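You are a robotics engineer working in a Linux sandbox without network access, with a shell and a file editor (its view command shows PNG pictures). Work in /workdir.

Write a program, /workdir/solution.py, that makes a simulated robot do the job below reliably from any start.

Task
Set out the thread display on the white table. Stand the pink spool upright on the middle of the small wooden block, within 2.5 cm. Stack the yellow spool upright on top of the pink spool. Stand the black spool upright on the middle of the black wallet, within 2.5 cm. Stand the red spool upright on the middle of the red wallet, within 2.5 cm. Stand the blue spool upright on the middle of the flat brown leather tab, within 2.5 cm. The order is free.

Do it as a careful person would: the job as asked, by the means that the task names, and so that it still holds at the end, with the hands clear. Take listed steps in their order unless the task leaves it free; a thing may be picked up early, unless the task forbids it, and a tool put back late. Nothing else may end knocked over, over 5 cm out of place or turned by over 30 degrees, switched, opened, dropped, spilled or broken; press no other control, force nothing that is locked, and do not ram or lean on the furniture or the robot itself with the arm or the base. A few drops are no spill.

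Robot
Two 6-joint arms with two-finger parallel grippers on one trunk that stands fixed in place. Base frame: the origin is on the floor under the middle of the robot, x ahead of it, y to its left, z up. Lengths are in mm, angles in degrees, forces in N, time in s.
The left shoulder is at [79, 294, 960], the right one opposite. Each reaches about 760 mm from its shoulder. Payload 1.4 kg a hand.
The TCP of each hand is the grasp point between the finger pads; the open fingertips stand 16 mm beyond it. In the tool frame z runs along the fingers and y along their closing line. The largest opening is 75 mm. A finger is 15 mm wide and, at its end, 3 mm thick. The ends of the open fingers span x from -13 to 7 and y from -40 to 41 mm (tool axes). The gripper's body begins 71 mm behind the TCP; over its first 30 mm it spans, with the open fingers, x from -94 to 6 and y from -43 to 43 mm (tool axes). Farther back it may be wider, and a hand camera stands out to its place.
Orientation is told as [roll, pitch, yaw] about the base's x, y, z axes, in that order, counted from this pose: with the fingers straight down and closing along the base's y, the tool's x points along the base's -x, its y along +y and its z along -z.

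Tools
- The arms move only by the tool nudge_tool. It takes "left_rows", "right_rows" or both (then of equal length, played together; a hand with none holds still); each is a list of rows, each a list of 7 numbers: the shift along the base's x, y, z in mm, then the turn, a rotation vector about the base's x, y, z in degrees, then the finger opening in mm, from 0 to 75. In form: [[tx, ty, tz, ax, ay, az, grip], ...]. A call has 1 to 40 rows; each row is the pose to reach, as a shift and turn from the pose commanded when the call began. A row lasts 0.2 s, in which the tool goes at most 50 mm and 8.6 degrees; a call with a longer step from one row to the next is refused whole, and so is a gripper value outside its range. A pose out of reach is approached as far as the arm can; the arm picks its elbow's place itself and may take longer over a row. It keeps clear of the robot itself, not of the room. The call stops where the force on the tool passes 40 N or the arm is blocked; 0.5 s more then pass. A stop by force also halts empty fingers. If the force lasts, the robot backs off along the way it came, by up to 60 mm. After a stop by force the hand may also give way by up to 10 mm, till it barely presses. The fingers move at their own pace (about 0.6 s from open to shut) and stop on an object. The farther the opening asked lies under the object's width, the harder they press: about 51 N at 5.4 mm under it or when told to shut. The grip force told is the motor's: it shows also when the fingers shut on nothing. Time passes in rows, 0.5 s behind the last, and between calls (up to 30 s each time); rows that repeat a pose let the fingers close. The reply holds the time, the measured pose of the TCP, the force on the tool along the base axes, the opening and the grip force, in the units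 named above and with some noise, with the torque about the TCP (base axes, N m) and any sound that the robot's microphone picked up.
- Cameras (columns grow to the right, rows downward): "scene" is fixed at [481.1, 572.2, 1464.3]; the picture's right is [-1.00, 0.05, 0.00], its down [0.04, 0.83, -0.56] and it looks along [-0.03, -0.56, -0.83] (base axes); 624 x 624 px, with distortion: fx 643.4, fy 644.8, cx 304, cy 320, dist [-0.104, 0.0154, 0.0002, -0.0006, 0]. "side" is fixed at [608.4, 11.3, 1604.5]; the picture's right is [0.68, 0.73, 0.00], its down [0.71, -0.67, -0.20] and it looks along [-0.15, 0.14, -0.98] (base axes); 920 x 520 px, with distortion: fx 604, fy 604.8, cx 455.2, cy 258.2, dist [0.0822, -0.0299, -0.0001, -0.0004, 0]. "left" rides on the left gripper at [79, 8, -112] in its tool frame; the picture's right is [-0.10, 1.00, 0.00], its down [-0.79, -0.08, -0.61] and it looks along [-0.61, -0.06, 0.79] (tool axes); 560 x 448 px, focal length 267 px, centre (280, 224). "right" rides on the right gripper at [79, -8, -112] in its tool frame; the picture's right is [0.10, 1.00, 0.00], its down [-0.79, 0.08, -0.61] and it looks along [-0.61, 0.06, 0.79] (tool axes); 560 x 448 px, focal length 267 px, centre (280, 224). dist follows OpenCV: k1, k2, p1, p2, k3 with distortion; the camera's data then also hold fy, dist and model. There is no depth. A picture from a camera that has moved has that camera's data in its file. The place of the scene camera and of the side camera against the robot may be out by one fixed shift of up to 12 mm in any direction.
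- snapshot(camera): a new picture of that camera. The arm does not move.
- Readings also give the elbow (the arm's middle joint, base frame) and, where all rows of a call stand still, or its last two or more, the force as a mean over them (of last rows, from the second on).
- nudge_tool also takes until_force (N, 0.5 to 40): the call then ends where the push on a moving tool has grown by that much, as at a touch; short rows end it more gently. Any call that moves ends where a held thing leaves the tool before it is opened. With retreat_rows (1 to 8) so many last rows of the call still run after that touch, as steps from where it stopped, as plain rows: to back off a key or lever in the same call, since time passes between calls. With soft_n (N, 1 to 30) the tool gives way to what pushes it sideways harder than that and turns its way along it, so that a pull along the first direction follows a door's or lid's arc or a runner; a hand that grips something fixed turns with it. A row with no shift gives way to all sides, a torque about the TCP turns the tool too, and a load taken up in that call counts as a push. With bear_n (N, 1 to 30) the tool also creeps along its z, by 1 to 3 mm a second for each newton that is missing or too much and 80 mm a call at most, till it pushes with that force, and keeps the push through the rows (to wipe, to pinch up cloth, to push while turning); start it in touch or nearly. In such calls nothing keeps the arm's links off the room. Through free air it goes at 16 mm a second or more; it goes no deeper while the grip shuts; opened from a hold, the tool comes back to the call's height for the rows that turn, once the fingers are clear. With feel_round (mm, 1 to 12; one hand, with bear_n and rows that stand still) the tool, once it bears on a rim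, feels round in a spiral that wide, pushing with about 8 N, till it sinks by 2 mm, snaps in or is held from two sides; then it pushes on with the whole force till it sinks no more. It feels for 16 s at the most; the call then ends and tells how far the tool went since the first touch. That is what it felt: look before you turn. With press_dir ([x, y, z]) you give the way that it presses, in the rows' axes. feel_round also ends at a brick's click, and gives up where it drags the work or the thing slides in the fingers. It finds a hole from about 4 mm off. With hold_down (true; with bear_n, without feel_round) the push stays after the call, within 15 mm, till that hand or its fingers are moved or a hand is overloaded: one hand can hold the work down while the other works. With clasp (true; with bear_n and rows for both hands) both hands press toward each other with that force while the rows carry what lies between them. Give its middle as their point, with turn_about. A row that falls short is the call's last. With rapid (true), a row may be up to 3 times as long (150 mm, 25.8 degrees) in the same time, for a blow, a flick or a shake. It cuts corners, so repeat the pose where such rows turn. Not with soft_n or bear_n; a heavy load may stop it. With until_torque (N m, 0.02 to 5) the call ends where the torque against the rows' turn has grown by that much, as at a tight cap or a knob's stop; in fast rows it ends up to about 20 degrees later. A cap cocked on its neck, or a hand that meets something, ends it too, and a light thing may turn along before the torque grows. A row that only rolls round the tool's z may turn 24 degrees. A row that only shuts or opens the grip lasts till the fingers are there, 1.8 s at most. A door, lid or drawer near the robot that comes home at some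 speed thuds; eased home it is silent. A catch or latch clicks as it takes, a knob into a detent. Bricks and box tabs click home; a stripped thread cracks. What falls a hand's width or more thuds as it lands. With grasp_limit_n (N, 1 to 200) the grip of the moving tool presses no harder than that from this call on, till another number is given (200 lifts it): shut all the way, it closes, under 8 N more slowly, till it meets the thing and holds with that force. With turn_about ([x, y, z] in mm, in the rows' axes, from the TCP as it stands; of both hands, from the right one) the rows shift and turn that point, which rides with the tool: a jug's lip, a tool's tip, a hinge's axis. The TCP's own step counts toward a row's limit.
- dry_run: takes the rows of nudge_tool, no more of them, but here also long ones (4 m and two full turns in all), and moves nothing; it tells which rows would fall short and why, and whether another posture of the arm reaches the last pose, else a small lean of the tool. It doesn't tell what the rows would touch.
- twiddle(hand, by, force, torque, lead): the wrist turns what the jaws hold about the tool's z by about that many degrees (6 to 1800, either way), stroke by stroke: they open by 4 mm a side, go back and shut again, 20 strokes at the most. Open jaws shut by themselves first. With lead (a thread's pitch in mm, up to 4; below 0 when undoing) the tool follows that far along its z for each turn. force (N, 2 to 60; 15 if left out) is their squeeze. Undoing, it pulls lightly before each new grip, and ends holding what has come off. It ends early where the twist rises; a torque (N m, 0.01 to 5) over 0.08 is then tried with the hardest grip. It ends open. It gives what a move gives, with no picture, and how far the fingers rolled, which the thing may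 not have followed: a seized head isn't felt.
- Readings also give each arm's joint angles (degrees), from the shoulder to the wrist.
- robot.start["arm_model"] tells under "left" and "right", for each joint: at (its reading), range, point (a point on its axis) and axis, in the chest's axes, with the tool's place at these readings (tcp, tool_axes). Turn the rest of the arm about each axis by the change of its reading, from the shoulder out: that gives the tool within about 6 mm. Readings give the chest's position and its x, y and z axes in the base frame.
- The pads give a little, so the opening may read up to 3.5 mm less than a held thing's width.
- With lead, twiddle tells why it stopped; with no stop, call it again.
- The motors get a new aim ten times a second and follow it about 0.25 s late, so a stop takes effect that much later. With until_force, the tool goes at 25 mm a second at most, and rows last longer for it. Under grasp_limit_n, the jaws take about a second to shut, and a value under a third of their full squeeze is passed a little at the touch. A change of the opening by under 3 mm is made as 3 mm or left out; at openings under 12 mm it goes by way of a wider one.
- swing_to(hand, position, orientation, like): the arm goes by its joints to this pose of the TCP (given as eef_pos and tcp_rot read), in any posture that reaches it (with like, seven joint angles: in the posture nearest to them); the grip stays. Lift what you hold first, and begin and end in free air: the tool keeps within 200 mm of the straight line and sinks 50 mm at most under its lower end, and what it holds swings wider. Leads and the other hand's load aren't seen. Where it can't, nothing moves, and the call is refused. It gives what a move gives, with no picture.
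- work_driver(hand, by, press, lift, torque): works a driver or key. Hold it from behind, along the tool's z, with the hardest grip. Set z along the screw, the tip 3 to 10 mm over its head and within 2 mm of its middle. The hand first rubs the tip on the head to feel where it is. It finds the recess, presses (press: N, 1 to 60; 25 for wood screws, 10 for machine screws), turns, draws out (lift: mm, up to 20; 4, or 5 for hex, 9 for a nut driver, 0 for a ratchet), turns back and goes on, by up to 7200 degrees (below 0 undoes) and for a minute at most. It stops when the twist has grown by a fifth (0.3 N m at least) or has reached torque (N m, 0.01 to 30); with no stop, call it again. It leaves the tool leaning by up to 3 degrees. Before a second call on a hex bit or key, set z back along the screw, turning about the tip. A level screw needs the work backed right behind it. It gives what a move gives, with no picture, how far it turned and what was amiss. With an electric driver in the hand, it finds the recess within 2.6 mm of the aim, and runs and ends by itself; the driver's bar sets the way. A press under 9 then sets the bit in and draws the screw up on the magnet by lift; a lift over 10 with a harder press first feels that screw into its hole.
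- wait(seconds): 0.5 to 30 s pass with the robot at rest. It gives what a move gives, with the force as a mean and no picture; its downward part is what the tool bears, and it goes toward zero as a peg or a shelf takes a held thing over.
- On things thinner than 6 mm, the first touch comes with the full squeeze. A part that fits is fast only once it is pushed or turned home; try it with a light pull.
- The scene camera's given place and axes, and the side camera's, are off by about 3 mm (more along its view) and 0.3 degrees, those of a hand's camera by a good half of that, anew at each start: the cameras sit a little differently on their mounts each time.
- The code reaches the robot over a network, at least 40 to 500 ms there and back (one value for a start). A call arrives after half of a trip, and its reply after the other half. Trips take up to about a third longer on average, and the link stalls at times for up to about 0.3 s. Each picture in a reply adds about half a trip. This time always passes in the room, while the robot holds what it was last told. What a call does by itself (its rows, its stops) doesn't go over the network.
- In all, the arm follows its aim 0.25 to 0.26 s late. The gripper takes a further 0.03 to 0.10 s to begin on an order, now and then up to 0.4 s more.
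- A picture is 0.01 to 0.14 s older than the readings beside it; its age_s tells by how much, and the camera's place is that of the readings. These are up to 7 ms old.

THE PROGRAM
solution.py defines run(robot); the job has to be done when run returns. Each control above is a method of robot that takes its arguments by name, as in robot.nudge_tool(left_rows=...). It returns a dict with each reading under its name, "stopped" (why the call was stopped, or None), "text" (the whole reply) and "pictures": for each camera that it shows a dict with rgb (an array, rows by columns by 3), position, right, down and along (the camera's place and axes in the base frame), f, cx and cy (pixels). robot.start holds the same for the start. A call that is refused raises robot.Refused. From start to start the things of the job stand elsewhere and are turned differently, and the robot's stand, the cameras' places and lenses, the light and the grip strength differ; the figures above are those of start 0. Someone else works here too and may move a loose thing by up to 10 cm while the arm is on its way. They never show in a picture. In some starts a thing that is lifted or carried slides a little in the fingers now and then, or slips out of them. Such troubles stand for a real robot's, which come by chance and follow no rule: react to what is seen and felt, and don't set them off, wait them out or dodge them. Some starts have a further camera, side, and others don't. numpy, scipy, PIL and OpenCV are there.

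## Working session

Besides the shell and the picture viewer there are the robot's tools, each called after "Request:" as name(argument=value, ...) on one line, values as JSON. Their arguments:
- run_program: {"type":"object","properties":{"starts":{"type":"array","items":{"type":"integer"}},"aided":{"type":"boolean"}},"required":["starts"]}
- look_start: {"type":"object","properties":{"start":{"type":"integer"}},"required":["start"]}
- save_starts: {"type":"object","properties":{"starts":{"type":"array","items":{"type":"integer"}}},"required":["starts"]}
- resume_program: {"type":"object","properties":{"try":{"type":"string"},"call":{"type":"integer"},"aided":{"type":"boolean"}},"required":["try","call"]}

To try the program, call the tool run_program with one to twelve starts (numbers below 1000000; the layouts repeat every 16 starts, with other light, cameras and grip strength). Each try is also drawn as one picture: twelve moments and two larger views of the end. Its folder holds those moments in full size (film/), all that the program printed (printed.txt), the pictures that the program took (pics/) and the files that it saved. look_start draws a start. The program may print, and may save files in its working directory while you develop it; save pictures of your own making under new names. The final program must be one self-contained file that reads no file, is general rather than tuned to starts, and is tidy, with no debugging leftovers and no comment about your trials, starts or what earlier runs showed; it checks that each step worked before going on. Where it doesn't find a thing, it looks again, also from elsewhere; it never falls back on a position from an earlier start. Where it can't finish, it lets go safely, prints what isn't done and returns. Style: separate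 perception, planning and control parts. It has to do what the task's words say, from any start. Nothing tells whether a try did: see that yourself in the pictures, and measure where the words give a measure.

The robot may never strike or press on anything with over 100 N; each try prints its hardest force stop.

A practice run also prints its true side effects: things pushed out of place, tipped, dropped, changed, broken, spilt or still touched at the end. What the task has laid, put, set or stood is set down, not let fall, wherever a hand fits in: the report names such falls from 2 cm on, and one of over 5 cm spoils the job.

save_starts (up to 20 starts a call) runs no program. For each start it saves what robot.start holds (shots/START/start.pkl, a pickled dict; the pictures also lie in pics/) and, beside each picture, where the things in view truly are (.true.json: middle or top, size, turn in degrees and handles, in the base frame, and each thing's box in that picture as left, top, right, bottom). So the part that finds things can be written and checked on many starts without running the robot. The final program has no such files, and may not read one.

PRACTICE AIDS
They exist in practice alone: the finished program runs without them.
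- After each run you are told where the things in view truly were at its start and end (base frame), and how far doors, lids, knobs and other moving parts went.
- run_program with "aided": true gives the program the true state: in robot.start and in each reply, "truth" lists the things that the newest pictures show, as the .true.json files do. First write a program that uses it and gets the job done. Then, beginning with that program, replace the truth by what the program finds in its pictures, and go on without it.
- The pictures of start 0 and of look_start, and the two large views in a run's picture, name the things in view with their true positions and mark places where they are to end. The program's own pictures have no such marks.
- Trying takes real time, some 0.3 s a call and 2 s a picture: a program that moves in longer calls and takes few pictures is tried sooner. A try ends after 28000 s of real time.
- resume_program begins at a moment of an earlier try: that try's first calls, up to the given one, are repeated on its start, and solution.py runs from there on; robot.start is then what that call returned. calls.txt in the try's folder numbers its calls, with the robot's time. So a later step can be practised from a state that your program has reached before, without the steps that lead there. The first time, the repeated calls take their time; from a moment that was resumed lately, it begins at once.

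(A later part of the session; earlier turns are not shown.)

```bash
cd /workdir/dev && ls -la && cat build.sh && cat p1_base.py
```

```text
total 296
drwxr-xr-x 2 agent agent  4096 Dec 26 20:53 .
drwxr-xr-x 8 agent agent  4096 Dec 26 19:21 ..
-rw-r--r-- 1 agent agent  1097 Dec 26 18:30 an1.py
-rw-r--r-- 1 agent agent  1941 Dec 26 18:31 an2.py
-rw-r--r-- 1 agent agent   873 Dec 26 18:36 an3.py
-rw-r--r-- 1 agent agent  1901 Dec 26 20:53 bench.py
-rwxr-xr-x 1 agent agent   258 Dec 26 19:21 build.sh
-rw-r--r-- 1 agent agent   759 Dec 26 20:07 calls.py
-rw-r--r-- 1 agent agent 67157 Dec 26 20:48 clean.py
-rw-r--r-- 1 agent agent  1676 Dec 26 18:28 col.py
-rw-r--r-- 1 agent agent  1175 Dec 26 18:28 data.py
-rw-r--r-- 1 agent agent  2566 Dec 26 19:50 dbg_tail.py
-rw-r--r-- 1 agent agent  2707 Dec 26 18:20 kin.py
-rw-r--r-- 1 agent agent   533 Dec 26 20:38 logs.py
-rw-r--r-- 1 agent agent  1639 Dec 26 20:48 mkbench.py
-rw-r--r-- 1 agent agent   784 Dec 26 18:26 mont.py
-rw-r--r-- 1 agent agent 10926 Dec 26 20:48 p1_base.py
-rw-r--r-- 1 agent agent 33190 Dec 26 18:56 p2_old.py
-rw-r--r-- 1 agent agent 35677 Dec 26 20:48 p2_perc.py
-rw-r--r-- 1 agent agent 10725 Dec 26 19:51 p3_plan.py
-rw-r--r-- 1 agent agent  9829 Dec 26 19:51 p4_ctrl.py
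-rw-r--r-- 1 agent agent  5811 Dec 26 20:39 passive.py
-rw-r--r-- 1 agent agent   502 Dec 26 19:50 pic.py
-rw-r--r-- 1 agent agent  9740 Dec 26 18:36 proto.py
-rw-r--r-- 1 agent agent  2566 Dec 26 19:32 replay.py
-rw-r--r-- 1 agent agent  1468 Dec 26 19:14 t1.py
-rw-r--r-- 1 agent agent   801 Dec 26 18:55 t2.py
-rw-r--r-- 1 agent agent  1466 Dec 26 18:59 t3.py
-rw-r--r-- 1 agent agent  1460 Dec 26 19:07 t4.py
-rw-r--r-- 1 agent agent  1540 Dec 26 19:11 t5.py
-rw-r--r-- 1 agent agent  1269 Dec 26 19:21 t6.py
-rw-r--r-- 1 agent agent  1083 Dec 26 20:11 track.py
-rw-r--r-- 1 agent agent  1938 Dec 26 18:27 truecam.py
#!/bin/bash
cd /workdir/dev
cat p1_base.py p2_perc.py p3_plan.py p4_ctrl.py > /workdir/dev/clean.py
if [ "$1" = dbg ]; then cat clean.py dbg_tail.py > /workdir/solution.py; else cp clean.py /workdir/solution.py; fi
python3 -m py_compile /workdir/solution.py
"""Sets out the thread display: five spools onto a block, two wallets and a leather tab.

Perception fits shape models of the things to the pictures and, with them, corrects the places of
the cameras and the readings of the arms. Planning chooses a hand and a grasp that reach both ends
of a move with room to spare. Control carries the move out and checks each step by sight and grip.

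Lengths are in mm and angles in radians. Poses are 4 x 4 matrices in the table frame: the base
frame raised to the table top. A thing's origin is the middle of its foot.
"""
import itertools
from collections import namedtuple

import cv2
import numpy as np
from scipy.spatial.transform import Rotation

SIDES = ("left", "right")
GOALS = {"red spool": "red wallet", "black spool": "black wallet", "blue spool": "leather tab",
         "pink spool": "wooden block", "yellow spool": "pink spool"}
GOAL_RADIUS = 20.0
STACK_RADIUS = 8.0
TABLE_GUESS = 650.0
WORK_AREA = np.array([[280.0, -520.0], [920.0, 520.0]])
DEGREE = np.pi / 180
UP = np.array([0.0, 0.0, 1.0])
FINGERS_DOWN = np.diag([-1.0, 1.0, -1.0])


# ==================================================================================================
# Geometry: poses, the arms and the shapes of the things
# ==================================================================================================

def unit(vectors):
    return vectors / (np.linalg.norm(vectors, axis=-1, keepdims=True) + 1e-12)


def ramp(values, zero_at, one_at):
    return np.clip((values - zero_at) / (one_at - zero_at), 0, 1)


def turn(rotation_vectors):
    return Rotation.from_rotvec(rotation_vectors).as_matrix()


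def about(axis, angles):
    """Rotation matrices about the x (0), y (1) or z (2) axis."""
    return turn(np.multiply.outer(angles, np.eye(3)[axis]))


def make_pose(position=(0, 0, 0), axes=np.eye(3)):
    position = np.asarray(position, float)
    pose = np.zeros(np.broadcast_shapes(position.shape[:-1], axes.shape[:-2]) + (4, 4))
    pose[..., :3, :3], pose[..., :3, 3], pose[..., 3, 3] = axes, position, 1
    return pose


def place_points(pose, points):
    return points @ np.swapaxes(pose[..., :3, :3], -1, -2) + pose[..., None, :3, 3]


def displaced(pose, step):
    """The pose shifted by step[:3] and turned about its own origin by step[3:]."""
    return make_pose(pose[..., :3, 3] + step[..., :3], turn(step[..., 3:]) @ pose[..., :3, :3])


def displacement(start, end):
    """The step that takes start to end."""
    rotation = end[..., :3, :3] @ np.swapaxes(start[..., :3, :3], -1, -2)
    return np.concatenate([end[..., :3, 3] - start[..., :3, 3],
                           Rotation.from_matrix(rotation).as_rotvec()], axis=-1)


def raised(pose, height):
    return make_pose(height * UP) @ pose


def tilt(pose):
    return np.arccos(np.clip(pose[2, 2], -1, 1))


def corners(xs, ys, zs):
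    return np.array(list(itertools.product(xs, ys, zs)), float)


def hand_parts(side, opening):
    """Convex parts of a hand in the tool frame: the two fingers first, then body, wrist, camera."""
    gap, across = opening / 2, 9 if side == "left" else -9
    finger = np.vstack([corners([-11, 5], [gap, gap + 3], [16]),
                        corners([-50, 6], [gap, gap + 26], [-66])])
    camera = corners(*[[-12, 12]] * 3) @ about(1, -38 * DEGREE).T + [87.5, across, -123]
    return [finger, finger * [1, -1, 1],
            corners([-94, 6], [-gap - 26, gap + 26], [-101, -66]),
            corners([-94, -45], [-gap - 15, gap + 15], [-66, -50]),
            corners([-115, -14], [-35, 35], [-230, -101]),
            corners([-15, 80], [across - 5, across + 5], [-135, -120]),
            camera]


class Chain:
    """The six turning joints of an arm, in the base frame; works on many postures at once."""

    MOVING = [0, 1, 3, 4, 5, 6]
    STRAIGHTEST_ELBOW = 20 * DEGREE

    def __init__(self, start, side):
        model = start["arm_model"][side]
        chest = make_pose(start["chest position"], np.array(start["chest axes"]).T)
        self.zero = np.radians(model["at"])[self.MOVING]
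        self.low, self.high = np.radians(model["range"])[self.MOVING].T
        self.low[2] = max(self.low[2], self.STRAIGHTEST_ELBOW)
        self.points = place_points(chest, np.array(model["point"]))[self.MOVING]
        self.axes = unit(np.array(model["axis"])[self.MOVING] @ chest[:3, :3].T)
        tool_axes = Rotation.from_matrix(np.array(model["tool_axes"]).T).as_matrix()
        self.tool = chest @ make_pose(model["tcp"], tool_axes)

    def forward(self, joints):
        """The tool's pose, and a point on and the direction of each joint's axis."""
        link = np.broadcast_to(np.eye(4), joints.shape[:-1] + (4, 4))
        points, axes = [], []
        for k, (point, axis) in enumerate(zip(self.points, self.axes)):
            points.append(link[..., :3, :3] @ point + link[..., :3, 3])
            axes.append(link[..., :3, :3] @ axis)
            rotation = turn(np.multiply.outer(joints[..., k] - self.zero[k], axis))
            link = link @ make_pose(point - rotation @ point, rotation)
        return link @ self.tool, np.stack(points, -2), np.stack(axes, -2)

    def inverse(self, poses, seed, limits=True):
        """Joint angles for the poses, and by how much they fall short."""
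        joints = np.broadcast_to(seed, poses.shape[:-2] + (6,)).copy()
        lever = np.array([1, 1, 1, 200, 200, 200])
        for _ in range(30):
            tool, points, axes = self.forward(joints)
            error = displacement(tool, poses) * lever
            slopes = np.concatenate([np.cross(axes, tool[..., None, :3, 3] - points), axes], -1) * lever
            normal = slopes @ np.swapaxes(slopes, -1, -2) + 20 * np.eye(6)
            step = np.linalg.solve(normal, slopes @ error[..., None])[..., 0]
            step /= np.maximum(1, np.abs(step).max(-1, keepdims=True) / 0.35)
            before, joints = joints, joints + step
            if limits:
                joints = np.clip(joints, self.low, self.high)
            if np.abs(joints - before).max() < 1e-4:
                break
        return joints, np.linalg.norm(error, axis=-1)

    def bearing(self, point):
        """The direction from the shoulder to a point, about the vertical."""
        return np.arctan2(point[..., 1] - self.points[0, 1], point[..., 0] - self.points[0, 0])


class Spool:
    """A cylinder of coloured thread between two white flanges."""

    radius, thread_radius, height, flange = 15.0, 14.0, 56.0, 3.8
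    breadth, roughness = 36.0, 0.2

    def __init__(self, paint):
        self.paint = paint
        angles = np.linspace(0, 2 * np.pi, 16, endpoint=False)
        rim = self.radius * np.stack([np.cos(angles), np.sin(angles), 0 * angles], 1)
        self.hull = np.vstack([rim, rim + self.height * UP])

    def distance(self, points):
        outside = np.stack([np.hypot(points[..., 0], points[..., 1]) - self.radius,
                            np.abs(points[..., 2] - self.height / 2) - self.height / 2], -1)
        return np.linalg.norm(np.maximum(outside, 0), axis=-1) + np.minimum(outside.max(-1), 0)

    def outline(self, eye):
        """Points round the thread as seen from eye, in order, with tangents and outward directions."""
        reach = max(np.hypot(eye[0], eye[1]), self.radius + 1)
        bearing, limb = np.arctan2(eye[1], eye[0]), np.arccos(self.thread_radius / reach)
        overhang = np.sqrt(self.radius ** 2 - self.thread_radius ** 2) / reach
        low = self.flange + 1.5 + overhang * max(0, -eye[2])
        high = self.height - self.flange - 1.5 - overhang * max(0, eye[2] - self.height)
        pieces = []
        for way, level in ((1, self.height - self.flange), (-1, self.flange)):
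            radial = about(2, bearing + way * limb * np.linspace(-0.85, 0.85, 9))[:, :, 0]
            radius = self.radius if way * (eye[2] - level) > 0 else self.thread_radius
            pieces.append((level * UP + radius * radial, np.cross(UP, radial), way * UP))
            if high > low:
                radial = about(2, bearing + way * limb)[:, 0]
                levels = np.linspace(low, high, 12)[::-way, None]
                pieces.append((levels * UP + self.thread_radius * radial, UP, radial))
        return [np.vstack(part) for part in zip(*(np.broadcast_arrays(*p) for p in pieces))]

    def postures(self):
        """Sets of ways to rest, the likelier first, each with the thing's middle over the origin."""
        lying = make_pose([-self.height / 2, 0, self.radius], about(1, np.pi / 2))
        return [np.eye(4)[None], make_pose(axes=about(2, np.arange(8) * np.pi / 8)) @ lying]


class Slab:
    """A box with rounded edges."""

    def __init__(self, paint, size, rounding, roughness):
        self.paint, self.size, self.height = paint, np.array(size, float), size[2]
        self.breadth, self.rounding, self.roughness = np.sqrt(size[0] * size[1]), rounding, roughness
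        self.hull = corners([-0.5, 0.5], [-0.5, 0.5], [0, 1]) * self.size
        self.core = corners(*[[-0.5, 0.5]] * 3) * (self.size - 0.8 * rounding) + self.height / 2 * UP

    def distance(self, points):
        outside = np.abs(points - self.height / 2 * UP) - self.size / 2
        return np.linalg.norm(np.maximum(outside, 0), axis=-1) + np.minimum(outside.max(-1), 0)

    def outline(self, eye):
        """Points on the silhouette as seen from eye, with tangents and outward directions."""
        core, middle, axes = self.size / 2 - self.rounding, self.height / 2 * UP, np.eye(3)
        eye = eye - middle
        pieces = []
        for k, a, b in itertools.product(range(3), (-1, 1), (-1, 1)):
            i, j, count = (k + 1) % 3, (k + 2) % 3, round(core[k] / 4)
            if count and (a * eye[i] > core[i]) != (b * eye[j] > core[j]):
                edge = a * core[i] * axes[i] + b * core[j] * axes[j]
                outward = unit(np.cross(axes[k], eye - edge))
                outward *= np.sign(outward @ edge)
                along = np.linspace(-0.95, 0.95, count)[:, None] * core[k] * axes[k]
                pieces.append((middle + edge + self.rounding * outward + along, axes[k], outward))
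        return [np.vstack(part) for part in zip(*(np.broadcast_arrays(*p) for p in pieces))]

    def postures(self):
        """Sets of ways to rest, each with the thing's middle over the origin."""
        return [make_pose(axes=about(2, np.arange(12) * np.pi / 12))]


SHAPES = {"wooden block": Slab("wood", (130, 120, 90), 3.3, 0.6),
          "red wallet": Slab("red", (110, 85, 23), 7.2, 1.0),
          "black wallet": Slab("black", (110, 85, 23), 7.2, 1.4),
          "leather tab": Slab("leather", (40, 100, 3), 0, 0.4),
          **{name: Spool(name.split()[0]) for name in GOALS}}


def middle_of(name, pose):
    return pose[..., :3, 3] + SHAPES[name].height / 2 * pose[..., :3, 2]


def top_of(name, pose):
    return pose[..., :3, 3] + SHAPES[name].height * pose[..., :3, 2]
```

```bash
cd /workdir/dev && sed -n 1,520p p2_perc.py
```

```text
# ==================================================================================================
# Perception
# ==================================================================================================

# Hue and its half range in degrees, least and greatest saturation, least brightness.
PAINTS = {"blue": (221, 15, 0.37, 2, 0.12), "yellow": (44.5, 8, 0.48, 2, 0.25),
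          "pink": (-4, 16, 0.14, 0.46, 0.3), "red": (1, 11, 0.42, 2, 0.15),
          "wood": (31.5, 5, 0.48, 2, 0.2), "leather": (22.5, 5, 0.41, 2, 0.15)}
GOOD_MATCH = 0.55
LEAST_SUPPORT, FIRM_SUPPORT = 0.1, 0.5
CELL = 4.0
GRID = np.stack(np.meshgrid(*(np.arange(*ends, CELL) for ends in WORK_AREA.T), 0, indexing="ij"), -1)[:, :, 0]
Match = namedtuple("Match", "score seen")
Load = namedtuple("Load", "name in_hand as_grasped")
Masks = namedtuple("Masks", "hidden backdrop alike")


def fill_hull(image, pixels):
    hull = cv2.convexHull(np.round(np.clip(pixels, -3000, 3000) * 8).astype(np.int32))
    cv2.fillConvexPoly(image, hull, 1, cv2.LINE_8, 3)


def square(width):
    return np.ones((width, width), np.uint8)


def opened(mask, width):
    """The mask without its parts narrower than width."""
    return cv2.morphologyEx(mask.astype(np.uint8), cv2.MORPH_OPEN, square(width))


def sample(image, pixels):
    pixels = pixels.astype(np.float32)
    return cv2.remap(image, pixels[..., 0], pixels[..., 1], cv2.INTER_LINEAR,
                     borderMode=cv2.BORDER_REPLICATE)


def camera_pose(picture):
    axes = np.array([picture["right"], picture["down"], picture["along"]]).T
    return make_pose(picture["position"], Rotation.from_matrix(axes).as_matrix())


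class View:
    """One picture with its camera model. Its pose, colours and hidden parts are set by the World."""

    def __init__(self, camera, picture):
        self.camera, self.raw = camera, picture["rgb"].astype(np.float32)
        self.given = self.pose = camera_pose(picture)
        self.focal = np.array([picture["f"], picture.get("fy", picture["f"])])
        self.centre = np.array([picture["cx"], picture["cy"]]) - 0.5
        self.distortion = picture.get("dist")
        self.size = np.array(self.raw.shape[1::-1])
        self.hidden = np.zeros(self.raw.shape[:2], np.uint8)
        self.joints = self.rgb = self.light = self.hsv = None
        self.layers, self.tolerance = {}, 18

    @property
    def eye(self):
        return self.pose[:3, 3]

    def depth(self, points):
        return (points - self.eye) @ self.pose[:3, 2]

    def project(self, points):
        local = (points - self.eye) @ self.pose[:3, :3]
        flat = local[..., :2] / np.maximum(local[..., 2:], 5)
        if self.distortion is not None:
            k1, k2, p1, p2, k3 = self.distortion
            x, y = flat[..., 0], flat[..., 1]
            r2 = np.minimum(x * x + y * y, 1.5)
            gain = 1 + r2 * (k1 + r2 * (k2 + r2 * k3))
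            flat = np.stack([x * gain + 2 * p1 * x * y + p2 * (r2 + 2 * x * x),
                             y * gain + 2 * p2 * x * y + p1 * (r2 + 2 * y * y)], -1)
        return flat * self.focal + self.centre

    def slopes(self, points):
        """Pixels moved per mm along each axis, as n x 2 x 3."""
        return np.stack([self.project(points + a / 2) - self.project(points - a / 2)
                         for a in np.eye(3)], -1)

    def at_height(self, pixel, height):
        """The point at that height which shows at the pixel; None if the ray does not get there."""
        aim = np.array(pixel, float)
        for _ in range(4):
            ray = self.pose[:3, :3] @ np.append((aim - self.centre) / self.focal, 1)
            aim += pixel - self.project(self.eye + 100 * ray)
        if ray[2] > -0.05 or height > self.eye[2]:
            return None
        return self.eye + ray * (height - self.eye[2]) / ray[2]

    def inside(self, pixels):
        return ((pixels >= 1) & (pixels <= self.size - 2)).all(-1)

    def white_level(self):
        """The colour of the lit table top, from the bright part of the area before the robot."""
        spots = corners(np.arange(400, 800, 8), np.arange(-280, 280, 8), [0])
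        pixels = self.project(spots)
        pixels = pixels[self.inside(pixels)].astype(int)
        colours = self.raw[pixels[:, 1], pixels[:, 0]] if len(pixels) > 200 else self.raw.reshape(-1, 3)
        brightness = colours.mean(1)
        level = np.percentile(brightness, 90)
        bright = colours[brightness > 0.6 * level]
        bright = bright[bright.max(1) <= max(249, np.percentile(bright.max(1), 10))]
        return level * np.median(bright / bright.mean(1, keepdims=True), axis=0)

    def balance(self, white):
        self.rgb = (self.raw / white).astype(np.float32)
        self.light = self.rgb ** 2.2
        self.hsv = cv2.cvtColor(cv2.GaussianBlur(self.rgb, (0, 0), 0.7), cv2.COLOR_RGB2HSV)

    def layer(self, paint):
        """How much each pixel looks like the paint, from 0 to 1."""
        if paint not in self.layers:
            hue, saturation, value = cv2.split(self.hsv)
            if paint == "black":
                likeness = ramp(value, 0.42, 0.30) * ramp(saturation * value, 0.12, 0.07)
            elif paint == "white":
                paleness = self.rgb.min(2) + 0.05
                ridges = paleness / cv2.morphologyEx(cv2.blur(paleness, (2, 2)), cv2.MORPH_OPEN, square(7))
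                likeness = np.maximum(ramp(value, 0.28, 0.40) * ramp(saturation, 0.32, 0.18), ramp(ridges, 1.25, 1.6))
            else:
                middle, spread, palest, richest, darkest = PAINTS[paint]
                likeness = (ramp(np.abs((hue - middle + 180) % 360 - 180), 1.25 * spread, 0.8 * spread)
                            * ramp(saturation, 0.85 * palest, 1.15 * palest)
                            * ramp(saturation, 1.1 * richest, 0.9 * richest)
                            * ramp(value, 0.7 * darkest, darkest))
            self.layers[paint] = likeness.astype(np.float32)
        return self.layers[paint]

    def cover(self, mask, points):
        """Marks the picture of a convex body in the mask."""
        if self.depth(points).max() > 15:
            fill_hull(mask, self.project(points))

    def shows(self, name, pose):
        """Whether the thing would lie before the camera and at least partly in the picture."""
        hull = place_points(pose, SHAPES[name].hull)
        pixels = self.project(hull)
        return (self.depth(hull).min() > 25 and (pixels.max(0) > 0).all()
                and (pixels.min(0) < self.size).all())

    def outline(self, name, pose):
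        """The thing's outline as points in space, their pixels, and outward normals in the picture."""
        points, tangents, outward = SHAPES[name].outline(pose[:3, :3].T @ (self.eye - pose[:3, 3]))
        points = place_points(pose, points)
        pixels = self.project(points)
        along, away = (self.project(points + 0.1 * d @ pose[:3, :3].T) - pixels for d in (tangents, outward))
        normals = unit(along)[:, ::-1] * [1, -1]
        return points, pixels, normals * np.sign((normals * away).sum(1, keepdims=True))


def match_region(view, name, pose, masks, radius):
    """Scores the thing's coloured region at each shift up to radius, as maps of score and share seen.

    Paint is no sign before a thing of the same paint; white flanges are one before any painted thing.
    """
    shape = SHAPES[name]
    outline, hull = view.outline(name, pose)[1], view.project(place_points(pose, shape.hull))
    rim = int(np.clip(0.12 * np.ptp(hull, axis=0).min(), 3, 8))
    low = np.floor(np.maximum(hull.min(0), -radius - 60)).astype(int) - rim - 1
    high = np.ceil(np.minimum(hull.max(0), view.size + radius + 60)).astype(int) + rim + 2
    body, painted = np.zeros((2, *(high - low)[::-1]), np.uint8)
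    if isinstance(shape, Spool):
        fill_hull(body, hull - low)
        cv2.fillPoly(painted, [np.round((outline - low) * 8).astype(np.int32)], 1, cv2.LINE_8, 3)
    else:
        fill_hull(painted, outline - low)
    body |= painted
    around, flanges = cv2.dilate(body, square(2 * rim + 1)) - body, body - painted
    painted = cv2.erode(painted, square(3))

    def window(image):
        shift = np.float32([[1, 0, radius - low[0]], [0, 1, radius - low[1]]])
        size = tuple(map(int, high - low + 2 * radius))
        return cv2.warpAffine(image, shift, size, flags=cv2.INTER_NEAREST).astype(np.float32)

    def sums(region, layer, among):
        """The layer's sum over the region and the region's area, both among the given pixels."""
        return np.array([cv2.matchTemplate(image, region.astype(np.float32), cv2.TM_CCORR)
                         for image in (layer * among, among)])

    def share(found, region, if_unseen):
        doubt = 2 + 0.02 * region.sum()
        return (found[0] + doubt * if_unseen) / (found[1] + doubt)

    visible, paint = window(1 - masks.hidden), window(view.layer(shape.paint))
    plain = visible * (1 - cv2.dilate(window(masks.alike), square(5)))
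    signs, strays, whole = sums(painted, paint, plain), sums(around, paint, plain), 1
    if isinstance(shape, Spool):
        white = window(view.layer("white"))
        near_white, backed = cv2.dilate(white, square(3)), visible * cv2.erode(window(masks.backdrop), square(7))
        clearness = ramp(np.linalg.norm(np.cross(pose[:3, 2], unit(view.eye - pose[:3, 3]))), 0.25, 0.45)
        whole = ((0.3 + 0.7 * ramp(share(sums(flanges, white, visible), flanges, 0.6), 0.1, 0.6))
                 * (1 - clearness * ramp(share(sums(painted, paint, visible), painted, 0.6), 0.6, 0.2)))
        signs, strays = clearness * signs, clearness * strays
        if backed.any():
            signs, strays = signs + 3 * sums(flanges, near_white, backed), strays + sums(around, white, backed)
    score = share(signs, painted, 0.5) - 0.8 * share(strays, around, 0.2)
    return score * whole, np.clip(signs[1] / max(painted.sum(), 90), 0, 1)


def merit(score, seen):
    return (score - 0.3) * ramp(seen, 0, 0.6)


def best_shift(view, name, pose, masks, radius):
    """The shift in the picture at which the thing matches best, and that match."""
    score, seen = match_region(view, name, pose, masks, radius)
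    row, column = np.unravel_index(merit(score, seen).argmax(), score.shape)
    return np.array([column, row]) - radius, Match(score[row, column], seen[row, column])


def find_edges(view, name, pose, masks, reach):
    """Seeks the paint's edge across the outline.

    Gives the outline's points with an edge, their normals, how far out the edge lies in pixels,
    and how many points were open to view.
    """
    points, pixels, normals = view.outline(name, pose)
    offsets = np.arange(-reach - 4, reach + 4.1, 0.5)
    probes = pixels[:, None] + offsets[:, None] * normals[:, None]
    sideways = (normals[:, ::-1] * [1, -1])[:, None]
    colour = sum(sample(view.light, probes + k * sideways) for k in (-1, 0, 1)) / 3
    paint = sample(view.layer(SHAPES[name].paint), probes)
    own = np.zeros_like(masks.alike)
    view.cover(own, place_points(pose, SHAPES[name].hull))
    blocked = (sample(masks.hidden | (masks.alike > cv2.dilate(own, square(3))), probes) > 0) | ~view.inside(probes)
    spots, rows = np.arange(8, len(offsets) - 8), np.arange(len(points))
    drop = sum(paint[:, spots - k] - paint[:, spots + k] for k in (3, 4, 5, 6)) / 4
    drop *= ~(blocked[:, spots - 4] | blocked[:, spots] | blocked[:, spots + 4])
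    sharpness = np.linalg.norm(colour[:, spots + 1] - colour[:, spots - 1], axis=2)
    best = (np.maximum(drop, 0) * np.sqrt(sharpness) * (1 - 0.3 * (offsets[spots] / reach) ** 2)).argmax(1)
    profile = colour[rows[:, None], spots[best, None] + np.arange(-5, 6)]
    inner, contrast = profile[:, :3].mean(1), profile[:, -3:].mean(1) - profile[:, :3].mean(1)
    strength = (contrast ** 2).sum(1) + 1e-9
    beyond = np.clip(((profile[:, 1:-1] - inner[:, None]) * contrast[:, None]).sum(2) / strength[:, None], 0, 1)
    misses = offsets[spots[best]] + 0.5 * (4.5 - beyond.sum(1))
    found = (drop[rows, best] > 0.45) & (strength > 0.001)
    return points[found], normals[found], misses[found], (found | ~blocked.any(1)).sum()


def edge_noise(view, name, points):
    return 0.45 + SHAPES[name].roughness * view.focal[0] / view.depth(points)


def edge_agreement(view, name, pose, masks):
    """The share of the outline along which the picture has an edge of the thing's shape."""
    points, normals, misses, in_view = find_edges(view, name, pose, masks, 2)
    slack = np.column_stack([normals, np.ones(len(points))])
    misses = misses - slack @ np.linalg.solve(slack.T @ slack + 2 * np.eye(3), slack.T @ misses)
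    return (1.5 + (np.abs(misses) < edge_noise(view, name, points)).sum()) / (3 + in_view)


def edge_terms(view, name, pose, masks, reach):
    """Weighted equations rows @ step = misses for a step of the thing that puts it on its edges."""
    points, normals, misses, _ = find_edges(view, name, pose, masks, reach)
    pull = (normals[:, :, None] * view.slopes(points)).sum(1)
    noise = edge_noise(view, name, points)
    weights = np.sqrt(min(1, 16 / max(len(points), 1)) / (1 + (misses / np.maximum(noise, reach / 3)) ** 2)) / noise
    return np.hstack([pull, np.cross(points - pose[:3, 3], pull)]) * weights[:, None], misses * weights


def fit_alone(view, name, pose, masks, freedom, radius):
    """Fits one thing in a view whose pose is taken as known; freedom's columns are its likely steps."""
    shift = best_shift(view, name, pose, masks, radius)[0]
    rows = view.slopes(middle_of(name, pose)) @ freedom[:3] / 2
    amounts = np.linalg.solve(rows.T @ rows + np.eye(freedom.shape[1]), rows.T @ shift / 2)
    for reach in (8, 6, 4, 3, 2, 2):
        rows, misses = edge_terms(view, name, displaced(pose, freedom @ amounts), masks, reach)
        rows = rows @ freedom
        amounts = amounts + np.linalg.solve(rows.T @ rows + np.eye(len(amounts)), rows.T @ misses - amounts)
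    pose = displaced(pose, freedom @ amounts)
    return pose, best_shift(view, name, pose, masks, 1)[1] if view.shows(name, pose) else Match(0, 0)


class World:
    """Where things, cameras and hands truly are: one Gaussian estimate, updated picture by picture.

    It holds the table's height, a correction of each fixed camera, for each arm the errors of its
    joint readings and of its tool, and for each thing a step from the pose where it was first seen.
    """

    JOINT_PLAY = 0.2 * DEGREE

    def __init__(self, start):
        self.chains = {side: Chain(start, side) for side in SIDES}
        self.fixed_cameras = [camera for camera in start["pictures"] if camera not in SIDES]
        spreads = {"table": [20.0]}
        spreads.update({camera: [6] * 3 + [0.3 * DEGREE] * 3 for camera in self.fixed_cameras})
        spreads.update({side: [*np.radians([1, 1.5, 2, 3, 2, 3]), 4, 4, 4, *[DEGREE] * 3] for side in SIDES})
        spreads.update({name: [1] * 6 for name in SHAPES})
        ends = np.cumsum([len(spread) for spread in spreads.values()])
        self.slots = {key: np.arange(end - len(spreads[key]), end) for key, end in zip(spreads, ends)}
        self.mean = np.zeros(ends[-1])
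        self.covariance = np.diag(np.concatenate(list(spreads.values())) ** 2)
        self.anchors, self.whites, self.held = {}, {}, {}
        self.joints = {side: chain.zero for side, chain in self.chains.items()}
        self.last_viewed = dict(self.joints)
        self.play, self.openings = dict.fromkeys(SIDES, 0.0), {}
        self.mounts = {side: np.linalg.inv(read_pose(start, side)) @ camera_pose(start["pictures"][side])
                       for side in SIDES}
        self.clutter = Clutter()
        self.take_readings(start)

    # ---- the hands

    def take_readings(self, reply):
        for side in SIDES:
            self._read_arm(side, read_pose(reply, side), np.radians(reply[side + "_joint angles"])[Chain.MOVING])
            self.openings[side] = reply[side + "_grip_width"]

    def _read_arm(self, side, pose, seed):
        joints = self.chains[side].inverse(pose, seed, limits=False)[0]
        self.play[side] = np.clip(self.play[side] + joints[0] - self.joints[side][0],
                                  -self.JOINT_PLAY, self.JOINT_PLAY)
        self.joints[side] = joints

    def _arm_errors(self, side, state):
        """Joint errors, and the transforms that go before and after the chain to give the true tool."""
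        errors = state[self.slots[side]]
        return (errors[:6] - self.play[side] * np.eye(6)[0],
                make_pose(-(TABLE_GUESS + state[0]) * UP), displaced(np.eye(4), errors[6:]))

    def tool(self, side, joints=None, state=None):
        """The tool's true pose at these joint readings, by default the present ones."""
        offsets, before, after = self._arm_errors(side, self.mean if state is None else state)
        return before @ self.chains[side].forward((self.joints[side] if joints is None else joints) + offsets)[0] @ after

    def joints_for(self, side, poses, seed=None):
        """The joint readings that put the tool truly at the poses, and by how much they fall short."""
        offsets, before, after = self._arm_errors(side, self.mean)
        chain = self.chains[side]
        joints, short = chain.inverse(np.linalg.inv(before) @ poses @ np.linalg.inv(after),
                                      (self.joints[side] if seed is None else seed) + offsets)
        return joints - offsets, short

    def links(self, side, joints):
        """Shoulder, elbow and wrist of an arm."""
        offsets, before, _ = self._arm_errors(side, self.mean)
        return self.chains[side].forward(joints + offsets)[1][..., 1:4, :] + before[:3, 3]

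    # ---- the things

    def pose(self, name):
        return displaced(self.anchors[name], self.mean[self.slots[name]])

    def poses(self):
        return {name: self.pose(name) for name in self.anchors}

    def put(self, name, pose, spread):
        """Starts a thing afresh, resting at about this pose."""
        slot = self.slots[name]
        self.anchors[name], self.mean[slot] = pose, 0
        self.covariance[slot], self.covariance[:, slot] = 0, 0
        on_table = place_points(pose, SHAPES[name].hull)[:, 2].min() < 1
        rise, lean = (0.2, 0.2 * DEGREE) if on_table else (0.7, 0.5 * DEGREE)
        self.covariance[slot, slot] = np.square([spread, spread, rise, lean, lean, spread * DEGREE])

    def forget(self, name):
        self.anchors.pop(name, None)

    def loosen(self, name, spread):
        """Allows that a thing has shifted a little since it was last seen."""
        slot = self.slots[name][[0, 1, 5]]
        self.covariance[slot, slot] += np.square([spread, spread, spread * DEGREE])

    def grasp(self, side, name):
        """Notes that the fingers have closed on the spool, which brings it midway between them."""
        in_hand = np.linalg.inv(self.tool(side)) @ self.pose(name)
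        in_hand[1, 3] = 0
        self.held[side] = Load(name, in_hand, in_hand)
        self.forget(name)

    def release(self, side):
        name, in_hand, _ = self.held.pop(side)
        foot = (self.tool(side) @ in_hand)[:3, 3]
        self.put(name, make_pose([*foot[:2], self.level_at(foot[None], name)[0]]), 3)

    def level_at(self, spots, name):
        """The height at which a thing would rest at each spot: on the table, or a spool on a top."""
        levels = np.zeros(spots.shape[:-1])
        for other, pose in self.poses().items() if name in GOALS else ():
            if (other not in GOALS or other == GOALS[name]) and tilt(pose) < 15 * DEGREE:
                inside = place_points(np.linalg.inv(pose), spots * [1, 1, 0] + middle_of(other, pose) * UP)
                over = SHAPES[other].distance(inside) < 0
                levels[over] = np.maximum(levels[over], pose[2, 3] + SHAPES[other].height)
        return levels

    # ---- the pictures

    def view(self, camera, picture):
        """Prepares a picture: camera pose, colour balance and the parts hidden by the robot."""
        view = View(camera, picture)
        if camera in SIDES:
            self._read_arm(camera, view.given @ np.linalg.inv(self.mounts[camera]), self.joints[camera])
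            view.joints = self.joints[camera]
            moved = np.abs(view.joints - self.last_viewed[camera])
            self.last_viewed[camera] = view.joints
            drift = np.concatenate([np.minimum(0.5 * moved, 0.12 * DEGREE) + 0.006 * moved,
                                    [0.2 + 0.6 * moved.max()] * 3, [0.05 * DEGREE] * 3])
            self.covariance[self.slots[camera], self.slots[camera]] += drift ** 2
        view.pose = self._camera(view, self.mean)
        if camera not in self.whites:
            self.whites[camera] = view.white_level()
        view.balance(self.whites[camera])
        for side in SIDES:
            self._hide_arm(view, side)
        return view

    def _hide_arm(self, view, side):
        tool, parts = self.tool(side), hand_parts(side, self.openings[side])
        own = side == view.camera
        margin = corners(*[[-1.2, 1.2] if own else [-7, 7]] * 3)
        for part in parts[:4] if own else parts:
            view.cover(view.hidden, place_points(tool, (part[:, None] + margin).reshape(-1, 3)))
        if not own:
            links = self.links(side, self.joints[side])
            for ends in (links[:2], links[1:]):
                view.cover(view.hidden, (ends[:, None] + corners(*[[-38, 38]] * 3)).reshape(-1, 3))
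            if side in self.held:
                self._hide_load(view, side)

    def _hide_load(self, view, side):
        name, in_hand, _ = self.held[side]
        hull = (SHAPES[name].hull[:, None] + corners(*[[-1, 1]] * 3)).reshape(-1, 3)
        view.cover(view.hidden, place_points(self.tool(side) @ in_hand, hull))

    def _camera(self, view, state):
        if view.camera in SIDES:
            return self.tool(view.camera, view.joints, state) @ self.mounts[view.camera]
        return raised(displaced(view.given, state[self.slots[view.camera]]), -TABLE_GUESS - state[0])

    def _camera_slopes(self, view):
        """The camera's step for each element of the state, as 6 x n."""
        slopes = np.zeros((6, len(self.mean)))
        for k in [0, *self.slots[view.camera]]:
            moved = self._camera(view, self.mean + 1e-4 * (np.arange(len(self.mean)) == k))
            slopes[:, k] = displacement(view.pose, moved) / 1e-4
        return slopes

    def _in_state(self, view, name, rows, camera_slopes):
        """Turns rows on a thing's step into rows on the state, in which the camera moves too."""
        lever = np.cross(self.pose(name)[:3, 3] - view.eye, rows[:, :3])
        result = -np.hstack([rows[:, :3], rows[:, 3:] + lever]) @ camera_slopes
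        result[:, self.slots[name]] += rows
        return result

    def masks(self, view, name, pose):
        """The pixels of what hides a thing, of the slabs behind it, and of what has its paint there."""
        hidden, (backdrop, alike) = view.hidden.copy(), np.zeros((2, *view.hidden.shape), np.uint8)
        hull = place_points(pose, SHAPES[name].hull)
        for other, other_pose in self.poses().items():
            if other == name:
                continue
            other_hull = place_points(other_pose, SHAPES[other].hull)
            below = other_hull[:, 2].max() < hull[:, 2].min() + 4
            above = other_hull[:, 2].min() > hull[:, 2].max() - 4
            nearer = (np.linalg.norm((middle_of(other, other_pose) - view.eye)[:2])
                      < np.linalg.norm((middle_of(name, pose) - view.eye)[:2]))
            if not below and (above or nearer):
                view.cover(hidden, other_hull)
                continue
            if other not in GOALS:
                view.cover(backdrop, place_points(other_pose, SHAPES[other].core))
            if SHAPES[other].paint == SHAPES[name].paint:
                view.cover(alike, other_hull)
        return Masks(hidden, backdrop, alike)

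    def match(self, view, name, pose, radius=1):
        if not view.shows(name, pose):
            return Match(0, 0)
        return best_shift(view, name, pose, self.masks(view, name, pose), radius)[1]

    def absorb(self, view):
        """Updates the estimate from a view; gives for each known thing how well it matches there."""
        prior = self.mean.copy()
        view.pose = self._camera(view, prior)
        names = [name for name, pose in self.poses().items() if view.shows(name, pose)]
        while True:
            self.mean = prior.copy()
            view.pose = self._camera(view, prior)
            information = self._align(view, names, prior)
            matches = {name: self.match(view, name, pose) for name, pose in self.poses().items()}
            doubtful = [name for name in names if matches[name].score < GOOD_MATCH and matches[name].seen > 0.15]
            if not doubtful:
                self.covariance = np.linalg.inv(information)
                self.covariance = (self.covariance + self.covariance.T) / 2
                if sum(matches[name].seen for name in names) > 1.5:
                    view.tolerance = 4
                return matches
            names = [name for name in names if name not in doubtful]

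    def _align(self, view, names, prior):
        """Moves the mean till the named things lie on their edges; gives the information matrix."""
        information = prior_information = np.linalg.inv(self.covariance)
        if not names:
            return information
        camera_slopes = self._camera_slopes(view)

        def solve(rows, misses):
            normal = rows.T @ rows + prior_information
            self.mean = self.mean + np.linalg.solve(normal, rows.T @ misses - prior_information @ (self.mean - prior))
            view.pose = self._camera(view, self.mean)
            return normal

        rows = [self._in_state(view, name, np.hstack([view.slopes(middle_of(name, self.pose(name))),
                                                      np.zeros((2, 3))]), camera_slopes) for name in names]
        spread = np.median([np.sqrt(np.trace(r @ self.covariance @ r.T)) for r in rows])
        radius = int(np.clip(2.5 * spread + 4, 6, 50))
        total = 0
        for name in names:
            pose = self.pose(name)
            score, seen = match_region(view, name, pose, self.masks(view, name, pose), radius)
            total = total + np.maximum(score, 0) * seen
        total = cv2.GaussianBlur(total, (0, 0), 0.5 + radius / 25)
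        shift = np.array(np.unravel_index(total.argmax(), total.shape))[::-1] - radius
        solve(np.vstack(rows) / 4, np.tile(shift, len(names)) / 4)
        for round_, reach in enumerate((12, 12, 9, 7, 5, 3, 2, 2)):
            if round_ % 3 == 0:
                camera_slopes = self._camera_slopes(view)
```

```bash
cd /workdir/dev && sed -n 520,760p p2_perc.py
```

```text
                camera_slopes = self._camera_slopes(view)
                masks = {name: self.masks(view, name, self.pose(name)) for name in names}
            terms = [(name, *edge_terms(view, name, self.pose(name), masks[name], min(reach, radius)))
                     for name in names]
            information = solve(np.vstack([self._in_state(view, name, rows, camera_slopes) for name, rows, _ in terms]),
                                np.concatenate([misses for _, _, misses in terms]))
        return information

    def see_load(self, view):
        """Measures how the spool sits in the hand that took this view; gives whether it is there."""
        name, _, as_grasped = self.held[view.camera]
        tool = self.tool(view.camera)
        pose, axes = tool @ as_grasped, tool[:3, :3]
        pivot = np.cross(axes[:, 1], pose[:3, 3] - tool[:3, 3])
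        freedom = np.vstack([np.column_stack([axes * [4, 1.5, 4], 4 * DEGREE * pivot, np.zeros((3, 2))]),
                             np.column_stack([np.zeros((3, 3)), 4 * DEGREE * axes[:, 1], DEGREE * axes[:, ::2]])])
        pose, match = fit_alone(view, name, pose, self.masks(view, name, pose), freedom, 20)
        if match.score > 0.4:
            self.held[view.camera] = Load(name, np.linalg.inv(tool) @ pose, as_grasped)
        self._hide_load(view, view.camera)
        return match.score > 0.4

    def look(self, view, watched):
        if view.camera in self.held:
            self.see_load(view)
        if watched:
            self.loosen(watched, 3)
        return self.absorb(view)

    def _seeds(self, view, name):
        """Spots where the thing would rest if it were one of the best patches of its paint in the view."""
        shape, alike = SHAPES[name], np.zeros_like(view.hidden)
        for other, pose in self.poses().items():
            if other != name and SHAPES[other].paint == shape.paint:
                view.cover(alike, place_points(pose, SHAPES[other].hull))
        signs = view.layer(shape.paint) * (1 - cv2.dilate(alike, square(7)))
        spots = GRID.copy()
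        if name in GOALS:
            signs += view.layer("white") * cv2.erode(alike, square(5))
            spots[..., 2] = self.level_at(GRID, name)
        middles = spots + shape.height / 2 * UP
        pixels = view.project(middles)
        plan = sample(signs * (1 - view.hidden), pixels) * (view.inside(pixels) & (view.depth(middles) > 50))
        width = shape.breadth / CELL
        patches = cv2.GaussianBlur(plan, (0, 0), width / 3) - 1.6 * cv2.GaussianBlur(plan, (0, 0), width)
        peaks = (patches > 0.05) & (patches == cv2.dilate(patches, square(int(width) | 1)))
        return spots[peaks][np.argsort(-patches[peaks])[:7]]

    def _candidates(self, view, name, postures):
        """The poses at which the thing matches well anywhere in the work area of this view."""
        shape, freedom = SHAPES[name], np.diag([8, 8, 0, 0, 0, 10 * DEGREE])[:, [0, 1, 5]]
        for seed in self._seeds(view, name):
            poses = [pose for pose in make_pose(seed) @ postures if view.shows(name, pose)]
            if not poses:
                continue
            masks, middle = self.masks(view, name, poses[0]), middle_of(name, poses[0])
            radius = int(np.clip((20 + 0.3 * shape.breadth) * view.focal[0] / view.depth(middle), 8, 60))
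            (shift, match), pose = max(((best_shift(view, name, pose, masks, radius), pose) for pose in poses),
                                       key=lambda trial: merit(*trial[0][1]))
            spot = view.at_height(view.project(middle) + shift, middle[2])
            if match.score > 0.3 and spot is not None:
                pose = make_pose(spot - middle) @ pose
                if view.shows(name, pose) and abs(self.level_at(spot[None], name)[0] - seed[2]) < 5:
                    yield fit_alone(view, name, pose, self.masks(view, name, pose), freedom, 6)[0]

    def _support(self, name, pose, views):
        """The weight of evidence that the views give for a pose."""
        total = 0
        for view in views:
            if view.shows(name, pose):
                masks = self.masks(view, name, pose)
                shift, (score, seen) = best_shift(view, name, pose, masks, view.tolerance)
                if name in GOALS and score > 0.3:
                    shifted = make_pose(np.linalg.pinv(view.slopes(middle_of(name, pose))) @ shift) @ pose
                    score *= 0.55 + 0.45 * ramp(edge_agreement(view, name, shifted, masks), 0.25, 0.6)
                total += max(score - GOOD_MATCH, -0.25) * ramp(seen, 0.15, 0.7)
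        return total

    def search(self, name, views):
        """Looks for a thing all over the views; gives whether it was found in a new place."""
        best, best_support = None, LEAST_SUPPORT
        known = self.pose(name) if name in self.anchors else None
        known_support = -1 if known is None else self._support(name, known, views)
        if known_support > LEAST_SUPPORT:
            best, best_support = known, known_support + LEAST_SUPPORT
        for postures in SHAPES[name].postures():
            if best_support < FIRM_SUPPORT:
                for pose in [pose for view in views for pose in self._candidates(view, name, postures)]:
                    support = self._support(name, pose, views)
                    if support > best_support:
                        best, best_support = pose, support
        if best is None:
            self.forget(name)
        elif best is not known:
            self.put(name, best, 6)
        return best is not None and best is not known

    def survey(self, views):
        """Checks all things against the views and searches for those that are not where they were."""
        carried = [load.name for load in self.held.values()]
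        for view in views:
            if view.camera in self.held:
                self.see_load(view)
        if not self.anchors:
            for name in SHAPES:
                self.search(name, [view for view in views if view.camera not in SIDES])
        for name in self.anchors:
            self.loosen(name, 3)
        for _ in range(3):
            for view in views:
                self.absorb(view)
            if not any([self.search(name, views) for name in SHAPES if name not in carried]):
                break
        self.clutter.update(views, self.poses())


def read_pose(reply, side):
    """The tool's pose in the base frame as the motors tell it."""
    axes = Rotation.from_euler("xyz", reply[side + "_tcp_rot"], degrees=True).as_matrix()
    return make_pose(reply[side + "_eef_pos"], axes @ FINGERS_DOWN)


class Clutter:
    """A map of the table top: where it is bare, and where unknown things stand."""

    HEIGHT = 95.0

    def __init__(self):
        self.gaps = np.full(GRID.shape[:2], 1000, np.float32)
        self.front_edge = WORK_AREA[0, 0]

    def update(self, views, poses):
        bare, covered = np.zeros((2, *self.gaps.shape), int)
        for view in views:
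            known = view.hidden.copy()
            for name, pose in poses.items():
                view.cover(known, place_points(pose, SHAPES[name].hull))
            pixels = view.project(GRID)
            seen = view.inside(pixels) & (view.depth(GRID) > 50) & (sample(known, pixels) == 0)
            table = sample(self._table_pixels(view), pixels) > 0
            bare += seen & table
            covered += seen & ~table
        for name, pose in poses.items():
            near = SHAPES[name].distance(place_points(np.linalg.inv(pose), GRID + UP))
            bare[near < 20] += 1
            bare[near < 0], covered[near < 0] = 2, 0
        surely_bare = opened((bare > 1) & (covered == 0), 5) > 0
        self.front_edge = GRID[surely_bare, 0].min() if surely_bare.any() else self.front_edge
        blocked = opened((covered > 0) & (opened(bare > 0, 3) == 0) & (GRID[..., 0] > self.front_edge), 5)
        self.gaps = np.minimum(CELL * cv2.distanceTransform(1 - blocked, cv2.DIST_L2, 5), 1000)

    @staticmethod
    def _table_pixels(view):
        """Pale, smooth regions that reach the brightness of the white top somewhere."""
        _, saturation, value = cv2.split(cv2.cvtColor(cv2.GaussianBlur(view.rgb, (0, 0), 1.2), cv2.COLOR_RGB2HSV))
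        slope = np.hypot(*np.gradient(np.log(value + 0.02)))
        smooth = ((saturation < 0.2) & (value > 0.4) & (slope < 0.03)).astype(np.uint8)
        count, labels = cv2.connectedComponents(smooth, connectivity=4)
        white = np.bincount(labels[value > 0.85], minlength=count) > 150
        white[0] = False
        return cv2.dilate(white[labels].astype(np.uint8), square(5))

    def distance(self, points):
        cells = np.round((points[..., :2] - WORK_AREA[0]) / CELL).astype(int)
        cells = np.clip(cells, 0, np.array(self.gaps.shape) - 1)
        return np.hypot(self.gaps[cells[..., 0], cells[..., 1]], np.maximum(points[..., 2] - self.HEIGHT, 0))
```

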